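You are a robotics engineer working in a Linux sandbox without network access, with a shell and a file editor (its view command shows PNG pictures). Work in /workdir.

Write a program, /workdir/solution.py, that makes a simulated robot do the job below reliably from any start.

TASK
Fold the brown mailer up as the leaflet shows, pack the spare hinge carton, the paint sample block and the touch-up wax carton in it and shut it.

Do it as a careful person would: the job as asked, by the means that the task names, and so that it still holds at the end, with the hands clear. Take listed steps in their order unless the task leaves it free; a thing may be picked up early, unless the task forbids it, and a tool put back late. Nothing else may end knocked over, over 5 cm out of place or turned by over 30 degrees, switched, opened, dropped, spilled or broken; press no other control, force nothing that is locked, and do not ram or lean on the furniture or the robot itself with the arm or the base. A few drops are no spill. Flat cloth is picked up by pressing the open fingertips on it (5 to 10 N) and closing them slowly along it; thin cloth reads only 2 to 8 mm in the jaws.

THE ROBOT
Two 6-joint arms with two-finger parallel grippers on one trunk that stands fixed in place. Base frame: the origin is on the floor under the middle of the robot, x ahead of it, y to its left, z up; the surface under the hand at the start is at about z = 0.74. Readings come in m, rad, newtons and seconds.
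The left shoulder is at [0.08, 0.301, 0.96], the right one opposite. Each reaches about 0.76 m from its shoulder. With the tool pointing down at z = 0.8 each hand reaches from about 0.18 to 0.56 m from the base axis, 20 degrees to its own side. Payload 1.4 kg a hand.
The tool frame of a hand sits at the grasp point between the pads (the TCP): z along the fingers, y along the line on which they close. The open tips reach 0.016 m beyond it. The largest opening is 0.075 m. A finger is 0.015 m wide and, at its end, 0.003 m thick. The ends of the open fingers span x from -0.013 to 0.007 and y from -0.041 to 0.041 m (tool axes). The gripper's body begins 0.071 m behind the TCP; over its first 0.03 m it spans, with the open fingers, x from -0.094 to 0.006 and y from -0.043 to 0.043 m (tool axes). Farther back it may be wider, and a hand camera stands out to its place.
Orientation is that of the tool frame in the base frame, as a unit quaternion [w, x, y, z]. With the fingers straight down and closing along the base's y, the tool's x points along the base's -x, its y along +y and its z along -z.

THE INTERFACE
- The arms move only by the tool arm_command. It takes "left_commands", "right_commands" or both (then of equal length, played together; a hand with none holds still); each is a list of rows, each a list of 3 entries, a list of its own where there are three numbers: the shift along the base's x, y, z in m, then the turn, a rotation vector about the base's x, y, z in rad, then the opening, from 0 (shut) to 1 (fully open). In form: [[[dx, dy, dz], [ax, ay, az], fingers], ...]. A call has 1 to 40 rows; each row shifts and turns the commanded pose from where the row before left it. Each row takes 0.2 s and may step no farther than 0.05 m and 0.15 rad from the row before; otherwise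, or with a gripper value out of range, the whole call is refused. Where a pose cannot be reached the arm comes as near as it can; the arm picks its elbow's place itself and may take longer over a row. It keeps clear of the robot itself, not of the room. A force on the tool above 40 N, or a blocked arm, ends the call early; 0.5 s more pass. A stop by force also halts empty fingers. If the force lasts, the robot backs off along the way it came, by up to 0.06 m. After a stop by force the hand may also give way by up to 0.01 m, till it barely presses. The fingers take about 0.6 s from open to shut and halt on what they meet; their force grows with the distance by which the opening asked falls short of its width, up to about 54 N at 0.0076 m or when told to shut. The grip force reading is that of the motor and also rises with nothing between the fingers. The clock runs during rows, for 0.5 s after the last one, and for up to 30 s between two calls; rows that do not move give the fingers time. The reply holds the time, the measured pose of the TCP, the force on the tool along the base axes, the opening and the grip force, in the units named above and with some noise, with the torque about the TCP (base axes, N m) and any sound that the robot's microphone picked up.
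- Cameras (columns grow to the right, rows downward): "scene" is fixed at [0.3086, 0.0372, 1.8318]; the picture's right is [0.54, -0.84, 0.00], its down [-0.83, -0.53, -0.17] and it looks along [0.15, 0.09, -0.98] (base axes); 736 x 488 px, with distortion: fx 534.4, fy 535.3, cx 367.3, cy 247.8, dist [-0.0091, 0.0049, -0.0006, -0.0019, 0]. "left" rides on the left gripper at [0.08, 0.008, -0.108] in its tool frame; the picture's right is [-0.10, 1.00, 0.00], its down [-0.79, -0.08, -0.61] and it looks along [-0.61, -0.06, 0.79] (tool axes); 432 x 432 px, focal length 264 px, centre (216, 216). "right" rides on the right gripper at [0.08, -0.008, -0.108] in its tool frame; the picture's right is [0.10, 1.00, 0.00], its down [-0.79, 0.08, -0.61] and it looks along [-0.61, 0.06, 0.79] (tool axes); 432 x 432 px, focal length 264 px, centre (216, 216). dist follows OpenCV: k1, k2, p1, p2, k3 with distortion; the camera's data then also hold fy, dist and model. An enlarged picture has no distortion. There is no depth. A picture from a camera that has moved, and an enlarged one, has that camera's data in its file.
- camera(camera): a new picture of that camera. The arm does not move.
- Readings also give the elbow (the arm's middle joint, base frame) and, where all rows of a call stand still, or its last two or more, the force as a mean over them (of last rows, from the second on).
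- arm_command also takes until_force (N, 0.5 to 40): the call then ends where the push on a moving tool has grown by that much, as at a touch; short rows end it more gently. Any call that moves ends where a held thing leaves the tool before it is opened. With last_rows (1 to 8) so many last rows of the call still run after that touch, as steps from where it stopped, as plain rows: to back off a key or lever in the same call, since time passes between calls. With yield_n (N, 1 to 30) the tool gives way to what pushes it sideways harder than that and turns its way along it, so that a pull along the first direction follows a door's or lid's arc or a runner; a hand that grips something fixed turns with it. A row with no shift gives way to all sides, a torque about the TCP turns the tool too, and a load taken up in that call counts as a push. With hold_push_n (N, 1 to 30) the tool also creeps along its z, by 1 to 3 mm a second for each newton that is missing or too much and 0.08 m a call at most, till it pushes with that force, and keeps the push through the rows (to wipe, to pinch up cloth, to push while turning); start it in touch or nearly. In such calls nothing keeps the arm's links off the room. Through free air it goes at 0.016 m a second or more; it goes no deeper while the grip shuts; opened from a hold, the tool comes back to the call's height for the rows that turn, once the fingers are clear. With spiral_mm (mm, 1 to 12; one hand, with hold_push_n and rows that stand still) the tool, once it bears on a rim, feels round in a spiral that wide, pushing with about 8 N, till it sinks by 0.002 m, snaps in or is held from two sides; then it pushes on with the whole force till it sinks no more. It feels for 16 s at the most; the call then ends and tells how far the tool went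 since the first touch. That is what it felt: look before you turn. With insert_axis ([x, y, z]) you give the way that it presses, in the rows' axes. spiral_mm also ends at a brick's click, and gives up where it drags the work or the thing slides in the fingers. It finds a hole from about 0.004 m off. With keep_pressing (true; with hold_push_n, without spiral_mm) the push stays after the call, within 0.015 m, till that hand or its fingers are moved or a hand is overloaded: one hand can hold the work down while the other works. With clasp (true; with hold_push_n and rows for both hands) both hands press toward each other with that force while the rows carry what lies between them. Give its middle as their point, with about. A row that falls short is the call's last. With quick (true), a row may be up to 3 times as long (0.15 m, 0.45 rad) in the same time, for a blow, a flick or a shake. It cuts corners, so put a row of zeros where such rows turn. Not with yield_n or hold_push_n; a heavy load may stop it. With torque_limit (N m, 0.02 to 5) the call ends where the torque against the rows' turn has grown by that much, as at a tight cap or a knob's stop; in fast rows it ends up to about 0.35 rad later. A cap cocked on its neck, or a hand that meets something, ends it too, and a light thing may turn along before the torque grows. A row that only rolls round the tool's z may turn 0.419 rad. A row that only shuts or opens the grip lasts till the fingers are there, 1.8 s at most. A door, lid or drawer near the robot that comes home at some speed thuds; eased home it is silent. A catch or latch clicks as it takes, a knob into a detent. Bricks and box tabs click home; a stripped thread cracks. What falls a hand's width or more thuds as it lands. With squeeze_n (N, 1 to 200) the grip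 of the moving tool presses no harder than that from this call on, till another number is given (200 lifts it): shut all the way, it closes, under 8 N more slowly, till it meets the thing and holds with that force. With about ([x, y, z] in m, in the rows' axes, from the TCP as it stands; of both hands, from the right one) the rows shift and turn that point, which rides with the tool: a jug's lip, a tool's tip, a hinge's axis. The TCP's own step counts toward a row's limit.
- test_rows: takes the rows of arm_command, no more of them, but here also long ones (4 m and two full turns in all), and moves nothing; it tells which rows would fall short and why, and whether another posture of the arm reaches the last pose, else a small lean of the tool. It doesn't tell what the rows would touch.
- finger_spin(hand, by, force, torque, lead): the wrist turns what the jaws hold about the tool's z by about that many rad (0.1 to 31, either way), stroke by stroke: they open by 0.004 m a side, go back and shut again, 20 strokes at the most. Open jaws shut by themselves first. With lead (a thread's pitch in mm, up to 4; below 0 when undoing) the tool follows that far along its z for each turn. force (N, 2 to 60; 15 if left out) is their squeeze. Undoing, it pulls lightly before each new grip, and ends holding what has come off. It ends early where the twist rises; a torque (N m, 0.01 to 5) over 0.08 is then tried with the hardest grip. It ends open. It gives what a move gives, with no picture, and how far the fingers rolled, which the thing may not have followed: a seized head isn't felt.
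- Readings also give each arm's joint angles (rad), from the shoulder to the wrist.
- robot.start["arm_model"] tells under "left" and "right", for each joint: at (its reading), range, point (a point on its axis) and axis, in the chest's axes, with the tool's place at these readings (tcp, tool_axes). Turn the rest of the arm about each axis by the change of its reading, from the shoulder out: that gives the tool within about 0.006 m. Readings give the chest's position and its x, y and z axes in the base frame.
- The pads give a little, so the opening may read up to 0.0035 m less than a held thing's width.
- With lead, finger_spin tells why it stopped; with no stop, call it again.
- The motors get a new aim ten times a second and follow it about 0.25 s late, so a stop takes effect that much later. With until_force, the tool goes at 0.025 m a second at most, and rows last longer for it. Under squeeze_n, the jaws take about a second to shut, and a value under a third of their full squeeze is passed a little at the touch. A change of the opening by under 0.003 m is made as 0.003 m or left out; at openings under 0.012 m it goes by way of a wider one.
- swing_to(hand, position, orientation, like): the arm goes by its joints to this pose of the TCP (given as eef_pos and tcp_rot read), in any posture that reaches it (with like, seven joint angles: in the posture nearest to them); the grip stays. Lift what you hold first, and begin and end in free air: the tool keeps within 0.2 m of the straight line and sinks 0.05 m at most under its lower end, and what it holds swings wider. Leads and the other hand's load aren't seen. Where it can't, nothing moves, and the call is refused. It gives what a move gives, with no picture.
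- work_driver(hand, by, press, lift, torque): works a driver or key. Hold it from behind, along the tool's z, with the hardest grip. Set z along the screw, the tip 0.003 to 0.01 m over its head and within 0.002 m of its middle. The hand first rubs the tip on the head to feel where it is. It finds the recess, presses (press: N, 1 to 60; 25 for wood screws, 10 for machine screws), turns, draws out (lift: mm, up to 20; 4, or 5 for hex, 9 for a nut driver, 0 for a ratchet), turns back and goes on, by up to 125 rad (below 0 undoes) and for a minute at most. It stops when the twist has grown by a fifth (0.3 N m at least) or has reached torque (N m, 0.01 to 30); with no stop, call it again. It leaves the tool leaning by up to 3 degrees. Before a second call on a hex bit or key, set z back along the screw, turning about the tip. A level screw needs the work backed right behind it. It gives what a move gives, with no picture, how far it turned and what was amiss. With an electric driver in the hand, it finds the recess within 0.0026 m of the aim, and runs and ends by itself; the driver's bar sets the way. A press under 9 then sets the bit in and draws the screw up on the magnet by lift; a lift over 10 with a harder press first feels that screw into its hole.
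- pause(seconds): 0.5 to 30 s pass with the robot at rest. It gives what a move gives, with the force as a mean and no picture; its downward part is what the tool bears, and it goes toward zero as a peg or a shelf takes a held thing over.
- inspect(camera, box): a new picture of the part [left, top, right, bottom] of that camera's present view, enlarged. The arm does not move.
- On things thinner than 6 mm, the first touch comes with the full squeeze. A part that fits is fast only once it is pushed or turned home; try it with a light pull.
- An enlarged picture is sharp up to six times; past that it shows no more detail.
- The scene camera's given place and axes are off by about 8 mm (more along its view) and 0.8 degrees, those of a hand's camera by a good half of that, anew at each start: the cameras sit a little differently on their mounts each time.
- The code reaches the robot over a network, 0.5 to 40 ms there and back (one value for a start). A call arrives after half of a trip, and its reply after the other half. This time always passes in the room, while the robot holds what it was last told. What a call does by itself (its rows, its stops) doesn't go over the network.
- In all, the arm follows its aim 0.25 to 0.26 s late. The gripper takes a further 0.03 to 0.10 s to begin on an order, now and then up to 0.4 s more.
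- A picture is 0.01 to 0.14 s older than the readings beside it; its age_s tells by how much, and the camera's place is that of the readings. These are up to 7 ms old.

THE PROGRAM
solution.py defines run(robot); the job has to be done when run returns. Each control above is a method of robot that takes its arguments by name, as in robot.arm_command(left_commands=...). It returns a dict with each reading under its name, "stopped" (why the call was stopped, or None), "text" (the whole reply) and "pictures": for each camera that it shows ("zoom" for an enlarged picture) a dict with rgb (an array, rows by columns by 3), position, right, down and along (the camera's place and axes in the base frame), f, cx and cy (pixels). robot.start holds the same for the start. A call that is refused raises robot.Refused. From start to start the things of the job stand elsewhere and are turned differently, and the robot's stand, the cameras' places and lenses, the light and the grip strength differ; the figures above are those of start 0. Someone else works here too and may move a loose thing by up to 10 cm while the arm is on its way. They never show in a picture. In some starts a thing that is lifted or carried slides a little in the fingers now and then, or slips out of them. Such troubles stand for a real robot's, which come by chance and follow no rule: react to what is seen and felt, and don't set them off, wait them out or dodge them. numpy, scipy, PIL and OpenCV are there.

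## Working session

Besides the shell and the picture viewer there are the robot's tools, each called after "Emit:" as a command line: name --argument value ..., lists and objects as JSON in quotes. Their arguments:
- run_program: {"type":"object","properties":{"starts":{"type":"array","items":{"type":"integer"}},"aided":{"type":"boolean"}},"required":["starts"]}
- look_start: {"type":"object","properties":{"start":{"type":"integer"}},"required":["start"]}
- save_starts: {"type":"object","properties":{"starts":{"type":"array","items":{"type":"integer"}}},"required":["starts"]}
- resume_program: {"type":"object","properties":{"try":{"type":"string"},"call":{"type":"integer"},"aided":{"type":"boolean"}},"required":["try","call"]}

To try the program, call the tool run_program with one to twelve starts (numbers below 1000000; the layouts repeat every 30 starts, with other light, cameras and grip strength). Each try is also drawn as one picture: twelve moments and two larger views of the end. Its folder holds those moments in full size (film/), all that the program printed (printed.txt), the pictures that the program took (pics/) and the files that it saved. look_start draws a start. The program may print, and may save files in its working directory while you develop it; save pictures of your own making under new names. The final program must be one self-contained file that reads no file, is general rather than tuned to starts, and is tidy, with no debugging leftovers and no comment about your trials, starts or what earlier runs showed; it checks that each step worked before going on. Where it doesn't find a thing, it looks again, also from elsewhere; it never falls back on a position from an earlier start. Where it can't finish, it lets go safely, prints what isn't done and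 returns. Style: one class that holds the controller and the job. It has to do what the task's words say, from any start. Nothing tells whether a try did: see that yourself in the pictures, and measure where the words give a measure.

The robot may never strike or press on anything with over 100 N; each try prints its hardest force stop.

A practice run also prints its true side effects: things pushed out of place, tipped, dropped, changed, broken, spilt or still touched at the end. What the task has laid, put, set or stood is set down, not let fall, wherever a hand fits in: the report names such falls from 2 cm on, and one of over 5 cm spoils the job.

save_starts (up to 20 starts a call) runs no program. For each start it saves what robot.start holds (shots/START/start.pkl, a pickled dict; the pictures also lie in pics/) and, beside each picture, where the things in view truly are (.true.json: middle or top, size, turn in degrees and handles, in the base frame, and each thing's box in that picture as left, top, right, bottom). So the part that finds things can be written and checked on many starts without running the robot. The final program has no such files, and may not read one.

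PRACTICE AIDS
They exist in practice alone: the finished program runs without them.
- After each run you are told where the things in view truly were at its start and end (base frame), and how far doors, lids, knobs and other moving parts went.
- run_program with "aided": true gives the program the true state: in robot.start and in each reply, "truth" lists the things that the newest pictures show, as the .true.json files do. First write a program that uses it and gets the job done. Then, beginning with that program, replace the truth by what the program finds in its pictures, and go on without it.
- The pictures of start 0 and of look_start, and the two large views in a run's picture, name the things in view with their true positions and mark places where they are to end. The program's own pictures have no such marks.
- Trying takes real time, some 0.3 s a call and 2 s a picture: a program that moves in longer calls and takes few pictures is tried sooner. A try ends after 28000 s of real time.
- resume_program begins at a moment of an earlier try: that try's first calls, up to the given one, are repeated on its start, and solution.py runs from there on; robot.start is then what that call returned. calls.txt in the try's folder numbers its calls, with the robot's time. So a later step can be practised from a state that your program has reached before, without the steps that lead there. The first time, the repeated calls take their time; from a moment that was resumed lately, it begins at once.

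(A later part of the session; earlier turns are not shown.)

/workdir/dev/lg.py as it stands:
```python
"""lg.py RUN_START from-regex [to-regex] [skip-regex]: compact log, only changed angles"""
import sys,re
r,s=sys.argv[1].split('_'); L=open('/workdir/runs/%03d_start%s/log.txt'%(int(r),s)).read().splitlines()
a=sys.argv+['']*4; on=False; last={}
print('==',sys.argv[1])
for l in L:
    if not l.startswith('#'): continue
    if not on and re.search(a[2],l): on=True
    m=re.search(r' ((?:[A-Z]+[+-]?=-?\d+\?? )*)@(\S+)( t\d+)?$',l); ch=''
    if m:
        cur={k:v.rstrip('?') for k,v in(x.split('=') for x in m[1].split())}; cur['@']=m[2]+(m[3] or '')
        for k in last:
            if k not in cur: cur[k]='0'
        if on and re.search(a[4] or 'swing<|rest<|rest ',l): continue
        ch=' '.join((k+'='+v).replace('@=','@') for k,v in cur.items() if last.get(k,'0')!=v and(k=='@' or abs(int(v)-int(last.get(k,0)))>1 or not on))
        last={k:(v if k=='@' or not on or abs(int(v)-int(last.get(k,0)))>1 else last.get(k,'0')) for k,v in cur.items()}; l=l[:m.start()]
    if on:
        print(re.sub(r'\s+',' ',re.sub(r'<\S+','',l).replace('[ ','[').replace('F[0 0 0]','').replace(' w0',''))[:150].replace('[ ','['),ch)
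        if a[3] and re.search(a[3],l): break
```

```bash
cd /workdir; python3 dev/sum.py 122 | cut -c1-1100
```

```text
== 122_start3
SQUARED 88.0 88.3 [88. 88.9] ; #649 END FW=89 BW=91 L=91 TF=89 FE-=90 BE-=90 W-=93 O-=90 T-=93 I-=86 FE+=90 BE+=90 W+=94 O+=90 T+=93 I+=86 @382,-1/-88
  again: {'lay the blank straight': 2}  [19 67] (([45, 2]), -2)  [-65 -17] (([-41, 1]), -1)  [-15 9] (([0, 3]), 0)
== 122_start4
#192 TROUBLE lay the blank straight stopped in row 15 (left hand): the force on the tool passed its limit at 4 send<move<move<slide_blank<<lambda> ; SQUARED 87.8 87.4 [87.7 87.7] ; #520 TROUBLE pack the paint sample block the paint sample block slipped out bring<pack<<lambda> bring<pack<<lambda> ; #739 END FW=89 BW=91 L=91 TF=89 FE-=90 BE-=90 W-=93 O-=90 T-=93 I-=86 FE+=90 BE+=90 W+=93 O+=90 T+=93 I+=86 @413,-12/-92
  again: {'set the paint sample block aside': 3, 'lay the blank straight': 7, 'pack the paint sample block': 2}  [18 65] (([41, 3]), 0)  [-63 -16] (([-41, 2]), -1)  [-14 10] (([-1, 2]), 0)
== 122_start7
#65 TROUBLE find the mailer it found no way there; nothing moved _answer<call<f<anchor<calibrate<calibrate _answer<call<f<anchor<calibrate<calibrate ; #136 TROUBLE find the mailer it found no way there; nothing moved _answer<call<f<anchor<calibrate<calibrate _answer<call<f<anchor<calibrate<calibrate ; #208 TROUBLE find the mailer it found no way there; nothing moved _answer<call<f<anchor<calibrate<calibrate _answer<call<f<anchor<calibrate<calibrate ; #222 SETBACK Traceback (most recent call last): last): ; #298 TROUBLE find the mailer it found no way there; nothing moved _answer<call<f<anchor<calibrate<calibrate _answer<call<f<anchor<calibrate<calibrate ; #370 TROUBLE find the mailer it found no way there; nothing moved _answer<call<f<anchor<calibrate<calibrate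 _answer<call<f<anchor<calibrate<calibrate ; #442 TROUBLE find the mailer it found no way there; nothing moved _answer<call<f<anchor<calibrate<calibrate _answer<call<f<anchor<calibrate<calibrate ; #456 SETBACK Traceback (most recent call last): last): ; #472 SETBACK ~^^^ ~^^^ ; #486 END  @407,-81/144
  again: {'find the mailer': 6}
== 122_start9
SQUARED 88.6 88.1 [88.1 88.1] ; #749 LOOK44 sl s135 -1,1/0.2 TF:114(136) ; #767 SETBACK Traceback (most recent call last): last): ; #796 TROUBLE shut the lid the right hand is blocked track<lower_lid<shut track<lower_lid<shut ; #812 END FW=90 BW=91 L=91 TF=88 FE-=90 BE-=90 W-=91 O-=90 T-=94 I-=86 FE+=90 BE+=90 W+=94 O+=90 T+=93 I+=86 @445,7/-89
  again: {'lay the blank straight': 5, 'lift the lid': 2, 'turn the mailer': 3, 'shut the lid': 4}  [16 64] (([42, 4]), 0)  [-66 -18] (([-41, 1]), -1)  [-6 18] (([ 5, -3]), -1)
== 122_start10
#312 TROUBLE raise the right side stopped in row 10 (right hand): the force on the tool passed its limit at 40 send<move<move<slip_under<raise_side<<lambda> ; SQUARED 87.2 88.0 [86.9 88.4] ; #467 TROUBLE pack the paint sample block the paint sample block slipped out bring<pack<<lambda> bring<pack<<lambda> ; #698 END FW=89 BW=91 L=91 TF=89 FE-=90 BE-=90 W-=93 O-=90 T-=93 I-=86 FE+=90 BE+=90 W+=94 O+=90 T+=93 I+=86 @414,-9/-88
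  again: {'lay the blank straight': 2, 'raise the right side': 2, 'pack the paint sample block': 2}  [19 66] (([44, 1]), 0)  [-65 -17] (([-40, 4]), -1)  [-12 12] (([3, 5]), 0)
== 122_start11
#234 LOOK11 slr s172 1,0/-0.2 BE+:-8(-19) ; SQUARED 87.9 86.3 [87.6 86.9] ; #670 END FW=89 BW=91 L=91 TF=89 FE-=90 BE-=90 W-=93 O-=90 T-=93 I-=87 FE+=90 BE+=90 W+=93 O+=90 T+=93 I+=86 @410,-12/-91
  again: {'set the spare hinge carton aside': 2, 'lay the blank straight': 2, 'lift the lid': 2}  [20 67] (([43, 2]), 0)  [-63 -15] (([-40, 0]), 0)  [-15 8] (([-2, 3]), 1)
== 122_start12
#215 LOOK11 s s62 0,0/0.1 ; #230 LOOK12 slr s219 1,0/0.2 FE-:-26(-41) ; #384 LOOK21 sr s61 0,0/-0.2 ; #392 LOOK22 sr s60 0,1/-0.3 ; SQUARED 88.0 87.8 [87.8 88.5] ; #655 LOOK39 sl s154 0,0/-0.1 TF:121(142) ; #686 TROUBLE shut the lid the right hand is blocked track<lower_lid<shut track<lower_lid<shut ; #746 TROUBLE shut the lid could not turn the mailer ensure<face_mailer<held<shut ensure<face_mailer<held<shut ; #762 SETBACK Traceback (most recent call last): last): ; #820 TROUBLE shut the lid could not turn the mailer ensure<face_mailer<held<shut ensure<face_mailer<held<shut ; #880 TROUBLE shut the lid could not turn the mailer ensure<face_mailer<held<shut ensure<face_mailer<held<shut ; #939 TROUBLE shut the lid could not turn the mailer ensure<face_mailer<held<shut ensure<face_mailer<held<shut ; #955 SETBACK Traceback (most recent call last): last): ; #1013 TROUBLE shut the lid could not turn the mailer ensure<face_mailer<held<shut ensure<face_mailer<held<shut ; #1162 END FW=91 BW=91 L=55 TF=77 FE-=90 BE-=90 W-=93 O-=90 T-=95 I-=84 FE+=90 BE+=90 W+=89 O+=90 T+=90 I+=90 @407,114/-113
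  again: {'set the touch-up wax carton aside': 2, 'lay the blank straight': 4, 'turn the mailer': 37, 'shut the lid': 9}  [20 68] (([43, 2]), -1)  [-63 95] (([-40, 1]), -1)  [-13 12] (([-3, 3]), 0)
== 122_start13
SQUARED 87.6 87.9 [87.6 87.7] ; #652 END FW=89 BW=91 L=91 TF=89 FE-=90 BE-=90 W-=94 O-=90 T-=93 I-=86 FE+=90 BE+=90 W+=94 O+=90 T+=93 I+=86 @410,-21/-91
  again: {'lay the blank straight': 5}  [20 67] (([44, 5]), 1)  [-62 -14] (([-39, 3]), 0)  [-10 15] (([1, 1]), -1)
```

```bash
cd /workdir; python3 dev/lg.py 122_9 'TRY fold the flap' 'TRY turn|END' "" | grep -v "^#[0-9]* retreat" | awk 'NR>12' | head -75; python3 dev/lg.py 122_12 'STEP shut_lid' 'TROUBLE' | head -50
```

```text
#611 track r e[3 3 10] F[2 0 -4] w2  L=-35 TF=112
#612 track r e[3 2 12] F[1 -1 -4] w2  L=-42 TF=124
#613 track r e[5 3 11] F[0 -1 -5] w2  BW=88 L=-51 TF=137
#615 crease_flap r e[3 2 2] F[1 0 0] w2  BW=90 L=-18 TF=82
#616 crease_flap r e[4 2 8] w3  L=-9 TF=68
#617 crease_flap r e[1 1 4] w38  L=-20 TF=82
#620 LOOK38 sr s178 1s 1,1/0.1 | 
#621 SNAP fold the flap 
#621 STEP shut_lid 
#621 TRY shut the lid 
#623 track r e[3 2 1] w47  
#624 track r e[-8 -5 -14] w47  
#625 track r e[0 -1 3] F[0 0 1] w47  
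#626 track r e[5 2 7] w50  TF=86
#627 track r e[6 2 5] F[0 0 -2] w54  L=-18 TF=105
#628 track r e[5 3 3] F[0 0 -3] w50  L=-16 TF=119
#629 track r e[-6 -1 -5] F[0 0 -4] w44  TF=132
#630 track r e[8 1 7] F[0 0 -2] w33  L=-9 TF=136
#631 track r e[-16 -6 -4] F[-1 0 -3] w33  L=6 TF=129
#632 track r e[-13 -3 -7] F[0 0 -3] w33  L=21 TF=137
#633 track r e[-7 -2 -5] F[1 0 -3] w33  L=24 TF=139
#634 leave_front l e[8 -7 7] w35  L=21 TF=142 @425,7/-87
#636 track r e[-3 -2 -4] F[1 0 -3] w33  L=30 TF=140
#637 track r e[-3 -3 -5] F[1 0 -3] w33  L=41 @425,6/-87
#638 track r e[-3 -1 -6] F[1 0 -2] w33  L=50
#639 track r e[-2 -2 -6] F[0 0 -1] w33  L=56
#640 track r e[1 -1 2] F[0 0 -1] w33  L=58
#641 track r e[2 0 4] F[0 0 -1] w33  L=61
#642 track r e[2 0 5] F[0 0 -1] w33  L=65
#643 track r e[2 0 3] F[1 0 -2] w33  L=67
#645 LOOK39 sl s143 1s 0,2/0.5 | 
#646 STOP stopped in row 4 (right hand): the held thing left the tool; the commanded pose is now the measured one [0.12, 0.311, 0.0, 1.855, 0.749, 0.9 
#648 track l e[-1 1 -1]  @424,6/-87
#649 track l e[0 -1 -1]  TF=138
#650 press_lid l e[-2 4 -7] F[0 0 -2]  L=71
#651 press_lid r e[8 6 5] w32  TF=104 @425,3/-85
#653 press_lid l e[0 2 -7] F[-1 0 -3]  L=78 TF=100 @424,3/-85
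#654 press_lid l e[4 2 -1] F[-1 0 -6]  L=81 TF=98
#655 press_lid l e[8 2 8] F[0 0 -8]  
#656 press_lid l e[11 1 12] F[0 0 -12]  
#657 press_lid l e[8 2 8] F[0 0 -20]  
#659 press_lid l e[3 -2 0]  L=69 TF=104
#660 stand_by l e[5 1 1]  
#663 LOOK40 slr s242 2s 0,1/0.4 | 
#664 SNAP shut the lid 
#664 TRY shut the lid 
#666 track l e[0 -2 5] w45  L=81 TF=98 @431,-33/-80
#667 hold_front l e[17 -26 27] F[0 -1 -14] w2  L=50 TF=85 @443,-56/-84
#669 track r e[-8 -6 -8] w32  L=47 TF=99
#670 track r e[-6 -3 -2] F[0 0 1] w32  L=51 TF=104
#671 track r e[-4 -3 0] F[1 0 1] w32  L=48 TF=123
#672 track r e[1 -2 4] F[2 1 0] w26  BW=87 L=50
#673 track r e[-2 0 0] F[3 1 -1] w16  L=53 TF=120 @444,-56/-84
#674 track r e[-4 0 -1] F[4 1 -1] w11  TF=113 @446,-55/-83
#675 track r e[-6 0 0] F[4 1 -1] w4  L=55 TF=110 @447,-54/-83
#676 track r e[15 9 -13] F[2 1 -5] w33  L=-32 @452,-51/-81
#677 track r e[-6 -3 -6] F[2 1 -3] w33  L=-17 TF=83
#678 track r e[-8 -6 -13] F[2 1 -3] w33  L=-5
#679 track r e[-3 -3 -8] F[2 0 -2] w33  BW=89
#680 leave_front l e[3 -12 9] w35  @448,-45/-82
#682 track r e[-4 -3 -7] F[1 0 -1] w33  
#683 track r e[-6 -4 -9] F[1 0 0] w33  
#684 track r e[-4 -3 -8] F[1 0 1] w33  
#685 track r e[-1 -1 -4] F[1 0 1] w33  
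#686 track r e[4 1 6] F[0 0 2] w33  
#687 track r e[2 -1 3] F[0 0 2] w33  
#688 track r e[2 0 3] F[0 0 2] w33  
#689 track r e[2 0 3] F[0 0 1] w33  
#692 LOOK41 sl s219 6s 2,2/0.1 I-:90(86) | 
#694 track l e[2 -1 8]  
#695 track l e[4 -1 -2] F[0 0 -1]  
#696 press_lid l e[-6 5 -18] F[0 0 -2]  L=0
#697 press_lid r e[8 7 5] w33  
#699 press_lid l e[-6 11 -20] F[-1 0 -3]  BW=91 L=7 @377,-62/-64
#700 press_lid l e[-12 18 -30] F[-1 0 -6]  @372,-64/-63
== 122_12
#629 STEP shut_lid 
#629 TRY shut the lid 
#631 track r e[3 -1 0] w46  
#632 track r e[-4 -4 -3] w46  
#633 track r e[1 -2 1] w46  TF=84
#634 track r e[3 3 3] F[0 1 -1] w50  L=-19 TF=92
#635 track r e[1 3 1] F[0 0 -2] w53  L=-16 TF=107
#636 track r e[5 3 3] F[0 0 -4] w50  L=-14 TF=119
#637 track r e[3 2 2] F[0 0 -4] w44  TF=131
#638 track r e[6 1 6] F[-1 0 -3] w33  L=-10 TF=135
#639 track r e[-13 -3 -13] F[-1 0 -4] w33  L=13 TF=142
#640 track r e[-11 -3 -12] F[-1 0 -2] w33  L=21 @413,-3/-90 t1
#641 STOP stopped in row 2 (right hand): the held thing left the tool; the commanded pose is now the measured one [0.443, 0.461, 0.0, 2.236, 0.009, 0. 
#642 track r e[-3 -4 -7] F[0 -1 -2] w33  L=23 @413,-3/-90
#643 leave_front l e[4 -3 4] w35  L=20 W-=92 @415,-4/-92
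#645 track r e[-6 -6 -5] F[-1 -1 -1] w33  L=28 @410,-5/-93
#646 STOP stopped in row 1 (right hand): the held thing left the tool; the commanded pose is now the measured one [-0.14, 0.134, 0.0, 2.084, 0.857, 0. 
#647 track r e[-4 -6 -3] F[0 0 -1] w33  L=37
#648 track r e[-3 -4 -7] F[1 1 -2] w33  L=48
#649 track r e[0 -4 -6] F[1 0 -1] w33  L=54 TF=144 @411,-4/-92
#650 track r e[3 -4 1] w33  
#651 track r e[4 -2 7] F[-1 0 0] w33  L=57
#652 track r e[4 0 7] F[0 1 -1] w33  L=62 TF=142 @412,-3/-92
#653 track r e[4 1 7] F[0 1 -1] w33  
#655 LOOK39 sl s154 1s 0,0/-0.1 TF:121(142) | 
#657 track l e[-1 1 0]  @412,-2/-92
#658 track l e[2 0 0]  
#659 press_lid l e[1 5 -5] F[0 0 -2]  L=65
#660 STOP stopped in row 4 (right hand): the held thing left the tool; the commanded pose is now the measured one [0.391, 0.665, 0.0, 1.55, 0.698, 0.9 
#661 press_lid r e[10 5 8] w33  L=59 TF=86 @408,-8/-92
#663 press_lid l e[5 1 0] F[-1 0 -3]  L=73
#664 press_lid l e[5 1 -6] F[-1 0 -6]  L=84 TF=71
#665 press_lid l e[10 0 0] F[0 0 -8]  L=86 TF=60
#666 press_lid l e[12 0 3] F[0 0 -12]  TF=54
#667 press_lid l e[10 0 3] F[0 0 -20]  TF=50
#669 press_lid l e[3 2 -2]  L=55 TF=62 @407,-8/-92
#670 stand_by l e[3 -1 0]  
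#673 LOOK40 slr s235 2s 1,0/0.7 | 
#674 SNAP shut the lid 
#674 TRY shut the lid 
#676 track l e[-5 3 -5] w45  L=52 TF=64 W-=95 @407,-44/-85
#677 hold_front l e[8 -20 24] F[0 0 -11] w2  @413,-57/-91
#679 track r e[1 2 -1] w55  
#680 track r e[-4 -2 -4] F[0 0 1] w55  
#681 track r e[-1 -1 0] F[0 0 1] w55  TF=67
#682 track r e[3 -1 0] F[2 0 0] w51  TF=84
#683 STOP stopped in row 2 (right hand): the held thing left the tool; the commanded pose is now the measured one [0.463, 0.438, 0.0, 2.21, -0.003, 0. 
#684 track r e[7 5 10] F[3 0 0] w46  TF=93 @414,-57/-91
#685 track r e[8 5 25] F[4 0 -1] w40  L=54
```

```bash
cd /workdir; for s in 4 10; do python3 dev/lg.py 122_$s 'TRY pack the paint' 'TROUBLE' | cut -c1-160; done; grep -B3 -A1 "#65 TROUBLE" runs/122_start7/log.txt | cut -c1-250; grep "STOP.*force" runs/122_start{4,10}/log.txt | sed 's/the force.*one//'
```

```text
== 122_4
#513 TRY pack the paint sample block 
#515 track l e[2 1 1] w75  
#517 track l e[-5 -2 -1] w75  
#518 pick l e[1 3 -3] w50  
#519 STOP stopped in row 8 (left hand): the held thing left the tool; the commanded pose is now the measured one [-0.136, 0.613, 0.0, 1.887, 0.326, 1. 
#520 bring l e[-1 -1 0]  
#520 TROUBLE pack the paint sample block the paint sample block slipped out bring 
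== 122_10
#460 TRY pack the paint sample block 
#462 track l e[-1 -2 -4] w75  
#464 track l e[-7 -5 -5] F[0 0 2] w75  
#465 pick l e[3 2 -1] F[0 0 3] w50  
#466 STOP stopped in row 17 (left hand): the held thing left the tool; the commanded pose is now the measured one [0.3, 0.45, 0.0, 2.162, 0.241, 1.677 
#467 bring l e[1 -2 0] w19  
#467 TROUBLE pack the paint sample block the paint sample block slipped out bring 
#61    calibrate<calibrate<act r e[ 0 -1  2] F[0 0 0] w0   @407,-81/144
#63    swing<calibrate<calibrate r e[10  3 -1] F[0 0 0] w0   @407,-81/144
#64    calibrate<calibrate<act r e[ 4 -1  7] F[0 0 0] w0   @407,-81/144
#65 TROUBLE find the mailer it found no way there; nothing moved _answer<call<f<anchor<calibrate<calibrate
#66    retreat<get_ready<f l e[-1 -1  1] F[0 0 0] w12   @407,-81/144
runs/122_start4/log.txt:#192 STOP stopped in row 15 (left hand): the force on the tool passed its limit at 40 N (the readings are from after the stop); the commanded pose is  [0.089, 0.604, 0.0, 2.049, 0.37, 1.211, 0.145] [0.192, 0.759, 0.0, 1.756, 0.173, 1.302, 0.215]
runs/122_start10/log.txt:#312 STOP stopped in row 10 (right hand): the force on the tool passed its limit at 40 N (the readings are from after the stop); the commanded pose is [0.848, 0.602, 0.0, 1.667, 0.798, 1.696, -0.653] [-0.25, 0.977, 0.0, 1.66, 0.805, 0.635, -0.417]
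```

```bash
cd /workdir; ls; wc -l src/*; cat src/head.py src/init.py src/motion.py
```

```text
dev
pics
runs
shots
solution.py
src
start0
  120 src/calib.py
  108 src/find.py
  183 src/goods.py
  168 src/head.py
   16 src/init.py
  222 src/job.py
  134 src/lid.py
  105 src/look.py
  224 src/motion.py
  163 src/sides.py
  190 src/sight.py
  170 src/walls.py
 1803 total
"""Folds a roll-end mailer from its flat blank, packs three things into it and shuts it.

Mailer frame: u runs along the long walls, v from the front wall toward the lid, z up from the table.
Lengths are in metres and angles in degrees, unless a name says otherwise.
"""
import contextlib
import itertools
import math
import re
from types import SimpleNamespace

import cv2
import numpy as np
from scipy.ndimage import gaussian_filter1d
from scipy.optimize import least_squares, minimize
from scipy.spatial.transform import Rotation

X, Y, Z = np.eye(3)
HANDS = ('left', 'right')
SIDE = {'left': '-', 'right': '+'}
CAMERAS = (*HANDS, 'scene')
TABLE = 0.74
TIP = 0.016
CARD = 0.003
OPEN = 0.075
EYE, SIGHT = np.array([0.08, 0, -0.124]), np.array([-0.44, 0, 0.9])  # a hand's camera from its fingertips, and its clear view
UPRIGHT = 87.5  # the long walls have to stand within 2.5 degrees of this for a side wall to roll in

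# Per moving joint: its motor's stiffness in N m / rad and lag in rad; then what its reading misses: the play in rad,
# the droop in rad for each metre that the hand hangs out, and the share of the motor's lag that the link yields too.
JOINTS = [0, 1, 3, 4, 5, 6]
STIFFNESS = np.array([80, 80, 80, 10, 10, 10.0])
FRICTION = np.array([0.005, 0.021, 0.017, 0.015, 0.013, 0.011])
SAG = np.array([0, 0.001, -0.005, 0, 0, 0])
PLAY = np.array([0.0023, 0.0009, 0.0003, 0.0006, 0.0012, 0.0014])
DROOP = np.array([0, 0.022, 0.014, 0.095, 0.135, 0])
YIELD = 0.1

# Outer points of a hand, from its fingertips: the tips, its body, its camera and the wrist.
HAND = np.array([[0, 0, 0], [-0.094, 0.05, -0.09], [-0.094, -0.05, -0.09], [0.006, 0.05, -0.09], [0.006, -0.05, -0.09],
                 [0.1, 0, -0.135], [-0.07, 0, -0.22], [-0.02, 0, -0.22]])

# Length, width and height of the things to pack.
HINGE, PAINT, WAX = 'spare hinge carton', 'paint sample block', 'touch-up wax carton'
GOODS = {HINGE: (0.085, 0.048, 0.020), PAINT: (0.080, 0.050, 0.016), WAX: (0.080, 0.030, 0.018)}
LABEL = (0.048, 0.014)
SLOTS = {HINGE: 0.042, PAINT: -0.041, WAX: 0.0}

# The blank, in mm: parent, a point on the crease, the way the panel runs from it, and its outline.
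EAR = [(100, 64.5), (154, 64.8), (157, 68), (157, 109), (132, 122.5), (100, 124.5)]
WING = [(92, 128), (107, 131), (122, 142), (136, 158), (147, 178), (147, 219), (92, 238)]
PANELS = {
    'base': (None, (0, 0), (0, 1), [(-103.2, -61.5), (103.2, -61.5), (103.2, 61.5), (-103.2, 61.5)]),
    'front': ('base', (0, -61.5), (0, -1), [(-100, -61.5), (100, -61.5), (100, -126), (-100, -126)]),
    'back': ('base', (0, 61.5), (0, 1), [(-100, 61.5), (100, 61.5), (100, 126.3), (-100, 126.3)]),
    'lid': ('back', (0, 126.3), (0, 1), [(-92, 126.3), (92, 126.3), (92, 246.1), (-92, 246.1)]),
    'flap': ('lid', (0, 246.1), (0, 1), [(-87, 246.1), (87, 246.1), (87, 285), (82, 298), (69, 303),
                                         (-69, 303), (-82, 298), (-87, 285)]),
    **{name + side: (parent if parent in ('base', 'front', 'back', 'lid') else parent + side,
                     (s * crease, 0), (s, 0), [(s * u, v) for u, v in outline])
       for side, s in (('-', -1), ('+', 1))
       for name, parent, crease, outline in (
           ('front ear', 'front', 100, [(u, -v) for u, v in EAR]),
           ('back ear', 'back', 100, EAR),
           ('wing', 'lid', 92, WING),
           ('outer', 'base', 103.2, [(103.2, -62.8), (168.2, -62.8), (168.2, 62.8), (103.2, 62.8)]),
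           ('top', 'outer', 168.2, [(168.2, -59.5), (175.2, -59.5), (175.2, 59.5), (168.2, 59.5)]),
           ('inner', 'top', 175.2, [(175.2, -59.5), (237.7, -56.5), (237.7, 56.5), (175.2, 59.5)]))}}
NAMES = list(PANELS)
EARS = [name for name in NAMES if 'ear' in name]
SPANS = {'lid': (-45, 96), 'flap': (0, 150), 'top': (0, 0), 'inner': (-20, 150), **{ear[:-1]: (-45, 110) for ear in EARS}}
# Where chains of panels may stand when a fold has failed.
RIVALS = {('lid', 'flap'): [(89, 90), (78, 98), (68, 104), (55, 95), (42, 85)],
          **{tuple(name + side for name in ('outer', 'top', 'inner')): [(0, 0, 0), (42, 0, 0), (52, 50, 10), (55, 50, 55), (72, 60, 65)]
             for side in '-+'}}
CUT, CREASE, SLOT = range(3)

# Points (u, v) near the rim of the flat blank, where fingertips can slide and turn it.
HOLDS = [(s * u, v) for s in (-1, 1) for u, v in (
    (0.2, 0), (0.135, 0), (0.128, 0.092), (0.128, -0.092), (0.118, 0.19), (0.06, 0.27), (0.07, -0.095))]


def sin(a):
    return np.sin(np.radians(a))


def cos(a):
    return np.cos(np.radians(a))


def unit(v):
    return np.asarray(v, float) / np.linalg.norm(v, axis=-1, keepdims=True)


def spin(vector):
    """The rotation matrix of a rotation vector in rad."""
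    return cv2.Rodrigues(np.asarray(vector, float))[0]


def turn(axis, angle):
    return spin(unit(axis) * math.radians(angle))


def rotvec(R):
    return Rotation.from_matrix(R).as_rotvec()


def dots(a, b):
    return (a * b).sum(-1)


def wrap(a, period=360):
    return (a + period / 2) % period - period / 2


def heading(a):
    return np.array([cos(a), sin(a), 0])


def outward(h):
    """The level direction from the robot's middle to the side of hand h."""
    return Y if h == 'left' else -Y


def other(h):
    return 'right' if h == 'left' else 'left'


def polar(d, angle):
    """The radial and tangential directions of a panel that lay along d and is raised by angle."""
    return cos(angle) * d + sin(angle) * Z, cos(angle) * Z - sin(angle) * d


def lean(d, angle, x):
    """The axes of a hand that points down, with its wrist leaning toward d and its camera on the side x."""
    z = -cos(angle) * Z - sin(angle) * unit(d)
    x = unit(x - z * (z @ x))
    return np.stack([x, np.cross(z, x), z], 1)


def near_side(d):
    """The level direction square to d on the robot's side."""
    x = np.cross(Z, d)
    return x if x[0] < 0 else -x


def stance(d, angle, back=0, twist=0):
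    """A hand that closes along d, leans toward d, is then tipped back toward the robot and rolled about its fingers."""
    x = near_side(d)
    return turn(np.cross(Z, x), back) @ lean(d, angle, x) @ turn(Z, twist)


def slant(d, angle):
    """A hand that leans toward d; when low, it is rolled to keep its body off the table."""
    x = near_side(d)
    return turn(np.cross(d, x), np.clip(angle - 55, 0, 20)) @ lean(d, angle, x)


def corner(R, d):
    """The point of the shut fingertips that leads along d, from their middle."""
    points = np.array([R @ [x, y, 0] for x in (-0.007, 0.006) for y in (-0.003, 0.003)])
    weights = np.exp(points @ d / 0.001)
    return weights @ points / weights.sum()


def to(p=None, R=None, width=None, force=(0, 0, 0), rows=None):
    """A waypoint of the fingertips: place, axes, opening (None keeps each), the push in N and the rows to take."""
    return SimpleNamespace(p=p, R=R, width=width, force=np.array(force, float), rows=rows)
    """The controller and the job."""

    def __init__(self, robot):
        self.robot, self.reading = robot, robot.start
        self.clicks, self.calibrated, self.carried, self.holder = 0, False, None, None
        self.locked = {}
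        self.arms = {h: self.build_arm(h) for h in HANDS}
        self.errors = np.zeros(12 * len(CAMERAS) + 6)
        self.stand = np.zeros(3)
        self.box, self.table, self.rng = None, None, np.random.default_rng(0)
        self.doubt, self.loose, self.goods = np.zeros(len(NAMES) + 5), np.zeros(len(NAMES)), {}
        self.cut_pieces()
        self.scene = self.prepare(robot.start['pictures']['scene'])
        for h in HANDS:
            self.take_pose(h)
            self.arms[h].sent = self.measured(h)
    # ---- Moving the arms ----

    def build_arm(self, h):
        """The model of one arm; calibrate finds the offsets of its joints."""
        model, chest = self.reading['arm_model'][h], np.array(self.reading['chest position'])
        arm = SimpleNamespace(
            at=np.array(model['at'])[JOINTS], limits=np.array(model['range'])[JOINTS].T, offset=np.zeros(6),
            points=np.array(model['point'])[JOINTS] + chest, axes=unit(np.array(model['axis'])[JOINTS]),
            R=Rotation.from_matrix(np.array(model['tool_axes']).T).as_matrix(), slip=np.zeros(6))
        arm.tip = np.array(model['tcp']) + chest + TIP * arm.R[:, 2]
        return arm

    def joints(self, h):
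        """The true joint angles."""
        arm, q = self.arms[h], self.joint_readings(h)
        return q + arm.offset + self.bend(h, q) - YIELD * (arm.pull - q)

    def width(self, h):
        return self.reading[h + '_gripper_width']

    def forward(self, h, q, stand=None):
        """Fingertips, tool axes, and a point on each joint's axis with that axis. stand: the trunk's tilts and rise."""
        arm, stand = self.arms[h], self.stand if stand is None else stand
        R, points, axes = spin([stand[0], stand[1], 0]), [], []
        t = (0.92 + stand[2]) * Z - 0.92 * R[:, 2]
        for point, axis, angle in zip(arm.points, arm.axes, q - arm.at):
            points.append(R @ point + t)
            axes.append(R @ axis)
            Q = spin(axes[-1] * angle)
            R, t = Q @ R, Q @ (t - points[-1]) + points[-1]
        return R @ arm.tip + t, R @ arm.R, np.array(points), np.array(axes)

    def inverse(self, h, p, R, q, care=0.2):
        """The joint angles nearest to q that give this pose, and the miss, in which a rad counts as care metres."""
        low, high = self.arms[h].limits + self.arms[h].offset + [[0.02], [-0.02]]
        for _ in range(60):
            tip, Q, points, axes = self.forward(h, q)
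            error = np.r_[p - tip, care * cv2.Rodrigues(R @ Q.T)[0].ravel()]
            J = np.r_[np.cross(axes, tip - points).T, care * axes.T]
            for _ in range(2):
                step = np.linalg.solve(J.T @ J + 1e-4 * np.eye(6), J.T @ error)
                J[:, np.where(step < 0, q <= low, q >= high)] = 0
            if np.abs(step).max() < 2e-4:
                break
            q = np.clip(q + step * min(1, 0.4 / np.abs(step).max()), low, high)
        return q, np.linalg.norm(error)

    def posture(self, h, p, R, margin=0.0):
        """Joint angles that give this pose with that much room to their limits, or None."""
        arm = self.arms[h]
        low, high = arm.limits + arm.offset
        for roll in (arm.q[5], 1.5, -1.5):
            q, miss = self.inverse(h, p, R, np.r_[arm.q[:5], roll])
            if miss < 0.002 and min(*(q - low), *(high - q)) >= margin:
                return q
        return None

    def tip(self, h):
        return self.forward(h, self.joints(h))[0]

    def take_pose(self, h):
        """Plans on from where the arm is."""
        arm = self.arms[h]
        arm.pull = self.joint_readings(h)
        arm.q = self.joints(h)
        arm.goal = to(*self.forward(h, arm.q)[:2], self.width(h))

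    def aim(self, h, p, R, force, behind):
        """The TCP pose to command so that the soft joints bring the fingertips to this pose and push with force."""
        arm, q = self.arms[h], self.nearest(h, p, R)
        arm.slip, arm.q = np.clip(arm.slip + (q - arm.q) / 0.002, -1, 1), q
        _, _, points, axes = self.forward(h, q)
        torque = np.cross(axes, p - behind * R[:, 2] - points) @ force
        arm.pull = q - arm.offset - self.bend(h, q) + (1 + YIELD) * torque / STIFFNESS
        q = np.clip(arm.pull + FRICTION * arm.slip + SAG, arm.limits[0] + 0.003, arm.limits[1] - 0.003)
        p, R = self.forward(h, q, np.zeros(3))[:2]
        return p - TIP * R[:, 2], R

    def move(self, paths, speed=0.025, rate=0.1, wait=0, behind=0, **options):
        """Moves the hands together through their waypoints, at speed m and rate rad a row, then waits so many rows.

        The push acts at the fingertips, or that far behind them."""
        paths = {h: path if isinstance(path, list) else [path] for h, path in paths.items()}
        goals, steps = {h: self.arms[h].goal for h in paths}, []
        for i in range(max(map(len, paths.values()))):
            legs, count = {}, 1
            for h, path in paths.items():
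                a, b = goals[h], path[i] if i < len(path) else to(force=goals[h].force)
                goals[h] = to(a.p if b.p is None else np.array(b.p), a.R if b.R is None else b.R,
                              a.width if b.width is None else b.width, b.force)
                legs[h] = a, goals[h], rotvec(goals[h].R @ a.R.T)
                count = max(count, b.rows or math.ceil(max(np.linalg.norm(goals[h].p - a.p) / speed,
                                                           np.linalg.norm(legs[h][2]) / rate) - 1e-6))
            steps += [{h: to(a.p + k * (b.p - a.p), spin(k * r) @ a.R, b.width, a.force + k * (b.force - a.force))
                       for h, (a, b, r) in legs.items()} for k in np.arange(1, count + 1) / count]
        before = {h: dict(vars(self.arms[h])) for h in paths}
        try:
            steps = [{h: (*self.aim(h, w.p, w.R, w.force, behind), w.width) for h, w in step.items()} for step in steps]
        except RuntimeError:
            for h in paths:
                vars(self.arms[h]).update(before[h])
            raise
        for h in paths:
            self.arms[h].goal = goals[h]
        self.send(steps + steps[-1:] * wait, options)

    def send(self, steps, options):
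        """Plays a list of commanded poses. Raises if the robot stops short of them."""
        while steps:
            rows, reached = {h: [] for h in steps[0]}, []
            for i, step in enumerate(steps):
                legs = {h: (p - self.arms[h].sent[0], rotvec(R @ self.arms[h].sent[1].T)) for h, (p, R, _) in step.items()}
                count = math.ceil(max(max(np.linalg.norm(d) / 0.049, np.linalg.norm(r) / 0.149, 0.5) for d, r in legs.values()))
                if len(reached) + count > 40:
                    break
                reached += [i] * count
                for h, leg in legs.items():
                    shift, roll = np.round(np.array(leg) / count, 4)
                    rows[h] += [[shift.tolist(), roll.tolist(), float(np.clip(step[h][2] / OPEN, 0, 1))]] * count
                    p, R = self.arms[h].sent
                    self.arms[h].sent = p + count * shift, spin(count * roll) @ R
            self.reading = self.robot.arm_command(**{h + '_commands': r for h, r in rows.items()}, **options)
            self.clicks += self.reading.get('heard', '').count('click')
            stop = self.reading['stopped'] or next((v for k, v in self.reading.items() if 'out of reach' in k), None)
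            if not stop:
                steps = steps[reached[-1] + 1:]
                continue
            still = {h: (*self.arms[h].sent, self.arms[h].goal.width) for h in HANDS if h not in rows}
            for h in HANDS if self.reading['stopped'] else rows:
                self.arms[h].sent = self.measured(h)
            if 'held thing' not in stop:
                raise RuntimeError(stop)
            row = min(int(re.search(r'row (\d+)', stop)[1]), len(reached))
            steps = [{**still, **step} for step in steps[reached[row - 1]:]]

    def track(self, h, path, load=None, limit=6, gain=0.6, level=False, speed=0.01, **options):
        """Follows a path one waypoint at a time and adds the load, up to limit N, that makes up for the lag."""
        load, count = np.zeros(3) if load is None else load, 2 if level else 3
        for w in path:
            force = w.force + load
            force[:2] *= min(1, limit / max(np.linalg.norm(force[:2]), 1e-6))
            force[2] = w.force[2] + np.clip(load[2], -4, 5)
            self.move({h: to(w.p, w.R, w.width, force, w.rows)}, speed, **options)
            tip, _, points, axes = self.forward(h, self.joints(h))
            lag, J = (self.arms[h].goal.p - tip)[:count], np.cross(axes, tip - points).T[:count]
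            if np.linalg.norm(lag) > 0.03:
                raise RuntimeError(f'the {h} hand is blocked')
            load = force - w.force + gain * np.pad(np.linalg.solve(J * (1 + YIELD) / STIFFNESS @ J.T, lag), (0, 3 - count))
        return load

    def joint_path(self, h, q, width=None):
        start = self.arms[h].q
        count = int(np.abs(q - start).max() / 0.3) + 1
        return [to(*self.forward(h, start + k * (q - start))[:2], width) for k in np.arange(1, count + 1) / count]

    def swing(self, h, p, R, width=None):
        """Goes to a pose through free air, turning each joint steadily."""
        q = self.posture(h, p, R)
        self.move({h: self.joint_path(h, self.nearest(h, p, R) if q is None else q, width)}, 0.04, 0.14)

    def shift(self, h, *steps, speed=0.025):
        """Takes the push off a hand and moves it by these steps."""
        self.move({h: [to(rows=2)] + [to(p) for p in self.arms[h].goal.p + np.cumsum(steps, 0)]}, speed)

    def pause(self, seconds):
        self.reading = self.robot.pause(seconds=seconds)

    def anchor(self, h):
        """Makes the commanded pose known again, by naming it outright."""
        self.take_pose(h)
        p, R = self.arms[h].sent = self.measured(h)
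        self.reading = self.robot.swing_to(hand=h, position=p.tolist(), like=self.reading[h + '_joint angles'],
                                           orientation=np.roll(Rotation.from_matrix(R).as_quat(), 1).tolist())

    def rest(self, *hands):
        """Lifts the hands and takes them to the sides, out of the scene camera's way."""
        paths = {}
        for h in hands:
            goal, p = self.arms[h].goal, 0.17 * X + 0.55 * outward(h) + (TABLE + 0.2) * Z
            if np.linalg.norm(goal.p - p) > 0.01:
                self.move({h: to(np.maximum(goal.p, [-1, -1, TABLE + 0.11]))}, 0.04)
                paths[h] = self.joint_path(h, self.posture(h, p, lean(X, 0, -0.5 * X - outward(h))))
        if paths:
            self.move(paths, 0.04, 0.14)

    def joint_readings(self, h):
        return np.array(self.reading[h + '_joint angles'])[JOINTS]

    def bend(self, h, q):
        """How far each link stands beyond its motor when the hand touches nothing."""
        tip, R, points, axes = self.forward(h, q)
        return DROOP * np.cross(tip + R @ [-0.04, 0, -0.1] - points, axes)[:, 2] - PLAY * self.arms[h].slip

    def free_air(self, p, R, height):
        """Whether the hand is that high over the table, and clear of the trunk and of what stands behind the work."""
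        body = p + HAND @ R.T
        trunk = (body[:, 0] < 0.21) & (np.abs(body[:, 1]) < 0.47) & (body[:, 2] < 0.94)
        return body[:, 2].min() > TABLE + height and body[:, 0].max() < self.table.far - 0.03 and not trunk.any()

    def reachable(self, h, path):
        """Whether the arm can follow these poses from where it is, clear of the trunk."""
        q = self.arms[h].q
        for w in path:
            q, miss = self.inverse(h, w.p, w.R, q)
            if miss > 0.002 or not self.free_air(w.p, w.R, 0):
                return False
        return True

    def press(self, h, p, R, force, height=0.03):
        """Sets the shut fingertips on p from above and pushes with force."""
        self.move({h: to(p + height * Z, R, 0)}, 0.04, 0.14)
        self.move({h: [to(p), to(force=force, rows=3)]}, 0.015)

    def measured(self, h):
        return np.array(self.reading[h + '_eef_pos']), Rotation.from_quat(np.roll(self.reading[h + '_tcp_rot'], -1)).as_matrix()

    def nearest(self, h, p, R):
        """Joint angles that put the fingertips at p; at a joint's limit the hand's axes give way a little."""
        q, miss = self.inverse(h, p, R, self.arms[h].q)
        if miss > 0.001:
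            q, miss = self.inverse(h, p, R, q, 0.02)
        if miss > 0.006:
            raise RuntimeError(f'the {h} hand cannot reach {np.round(p, 2)}')
        return q
```

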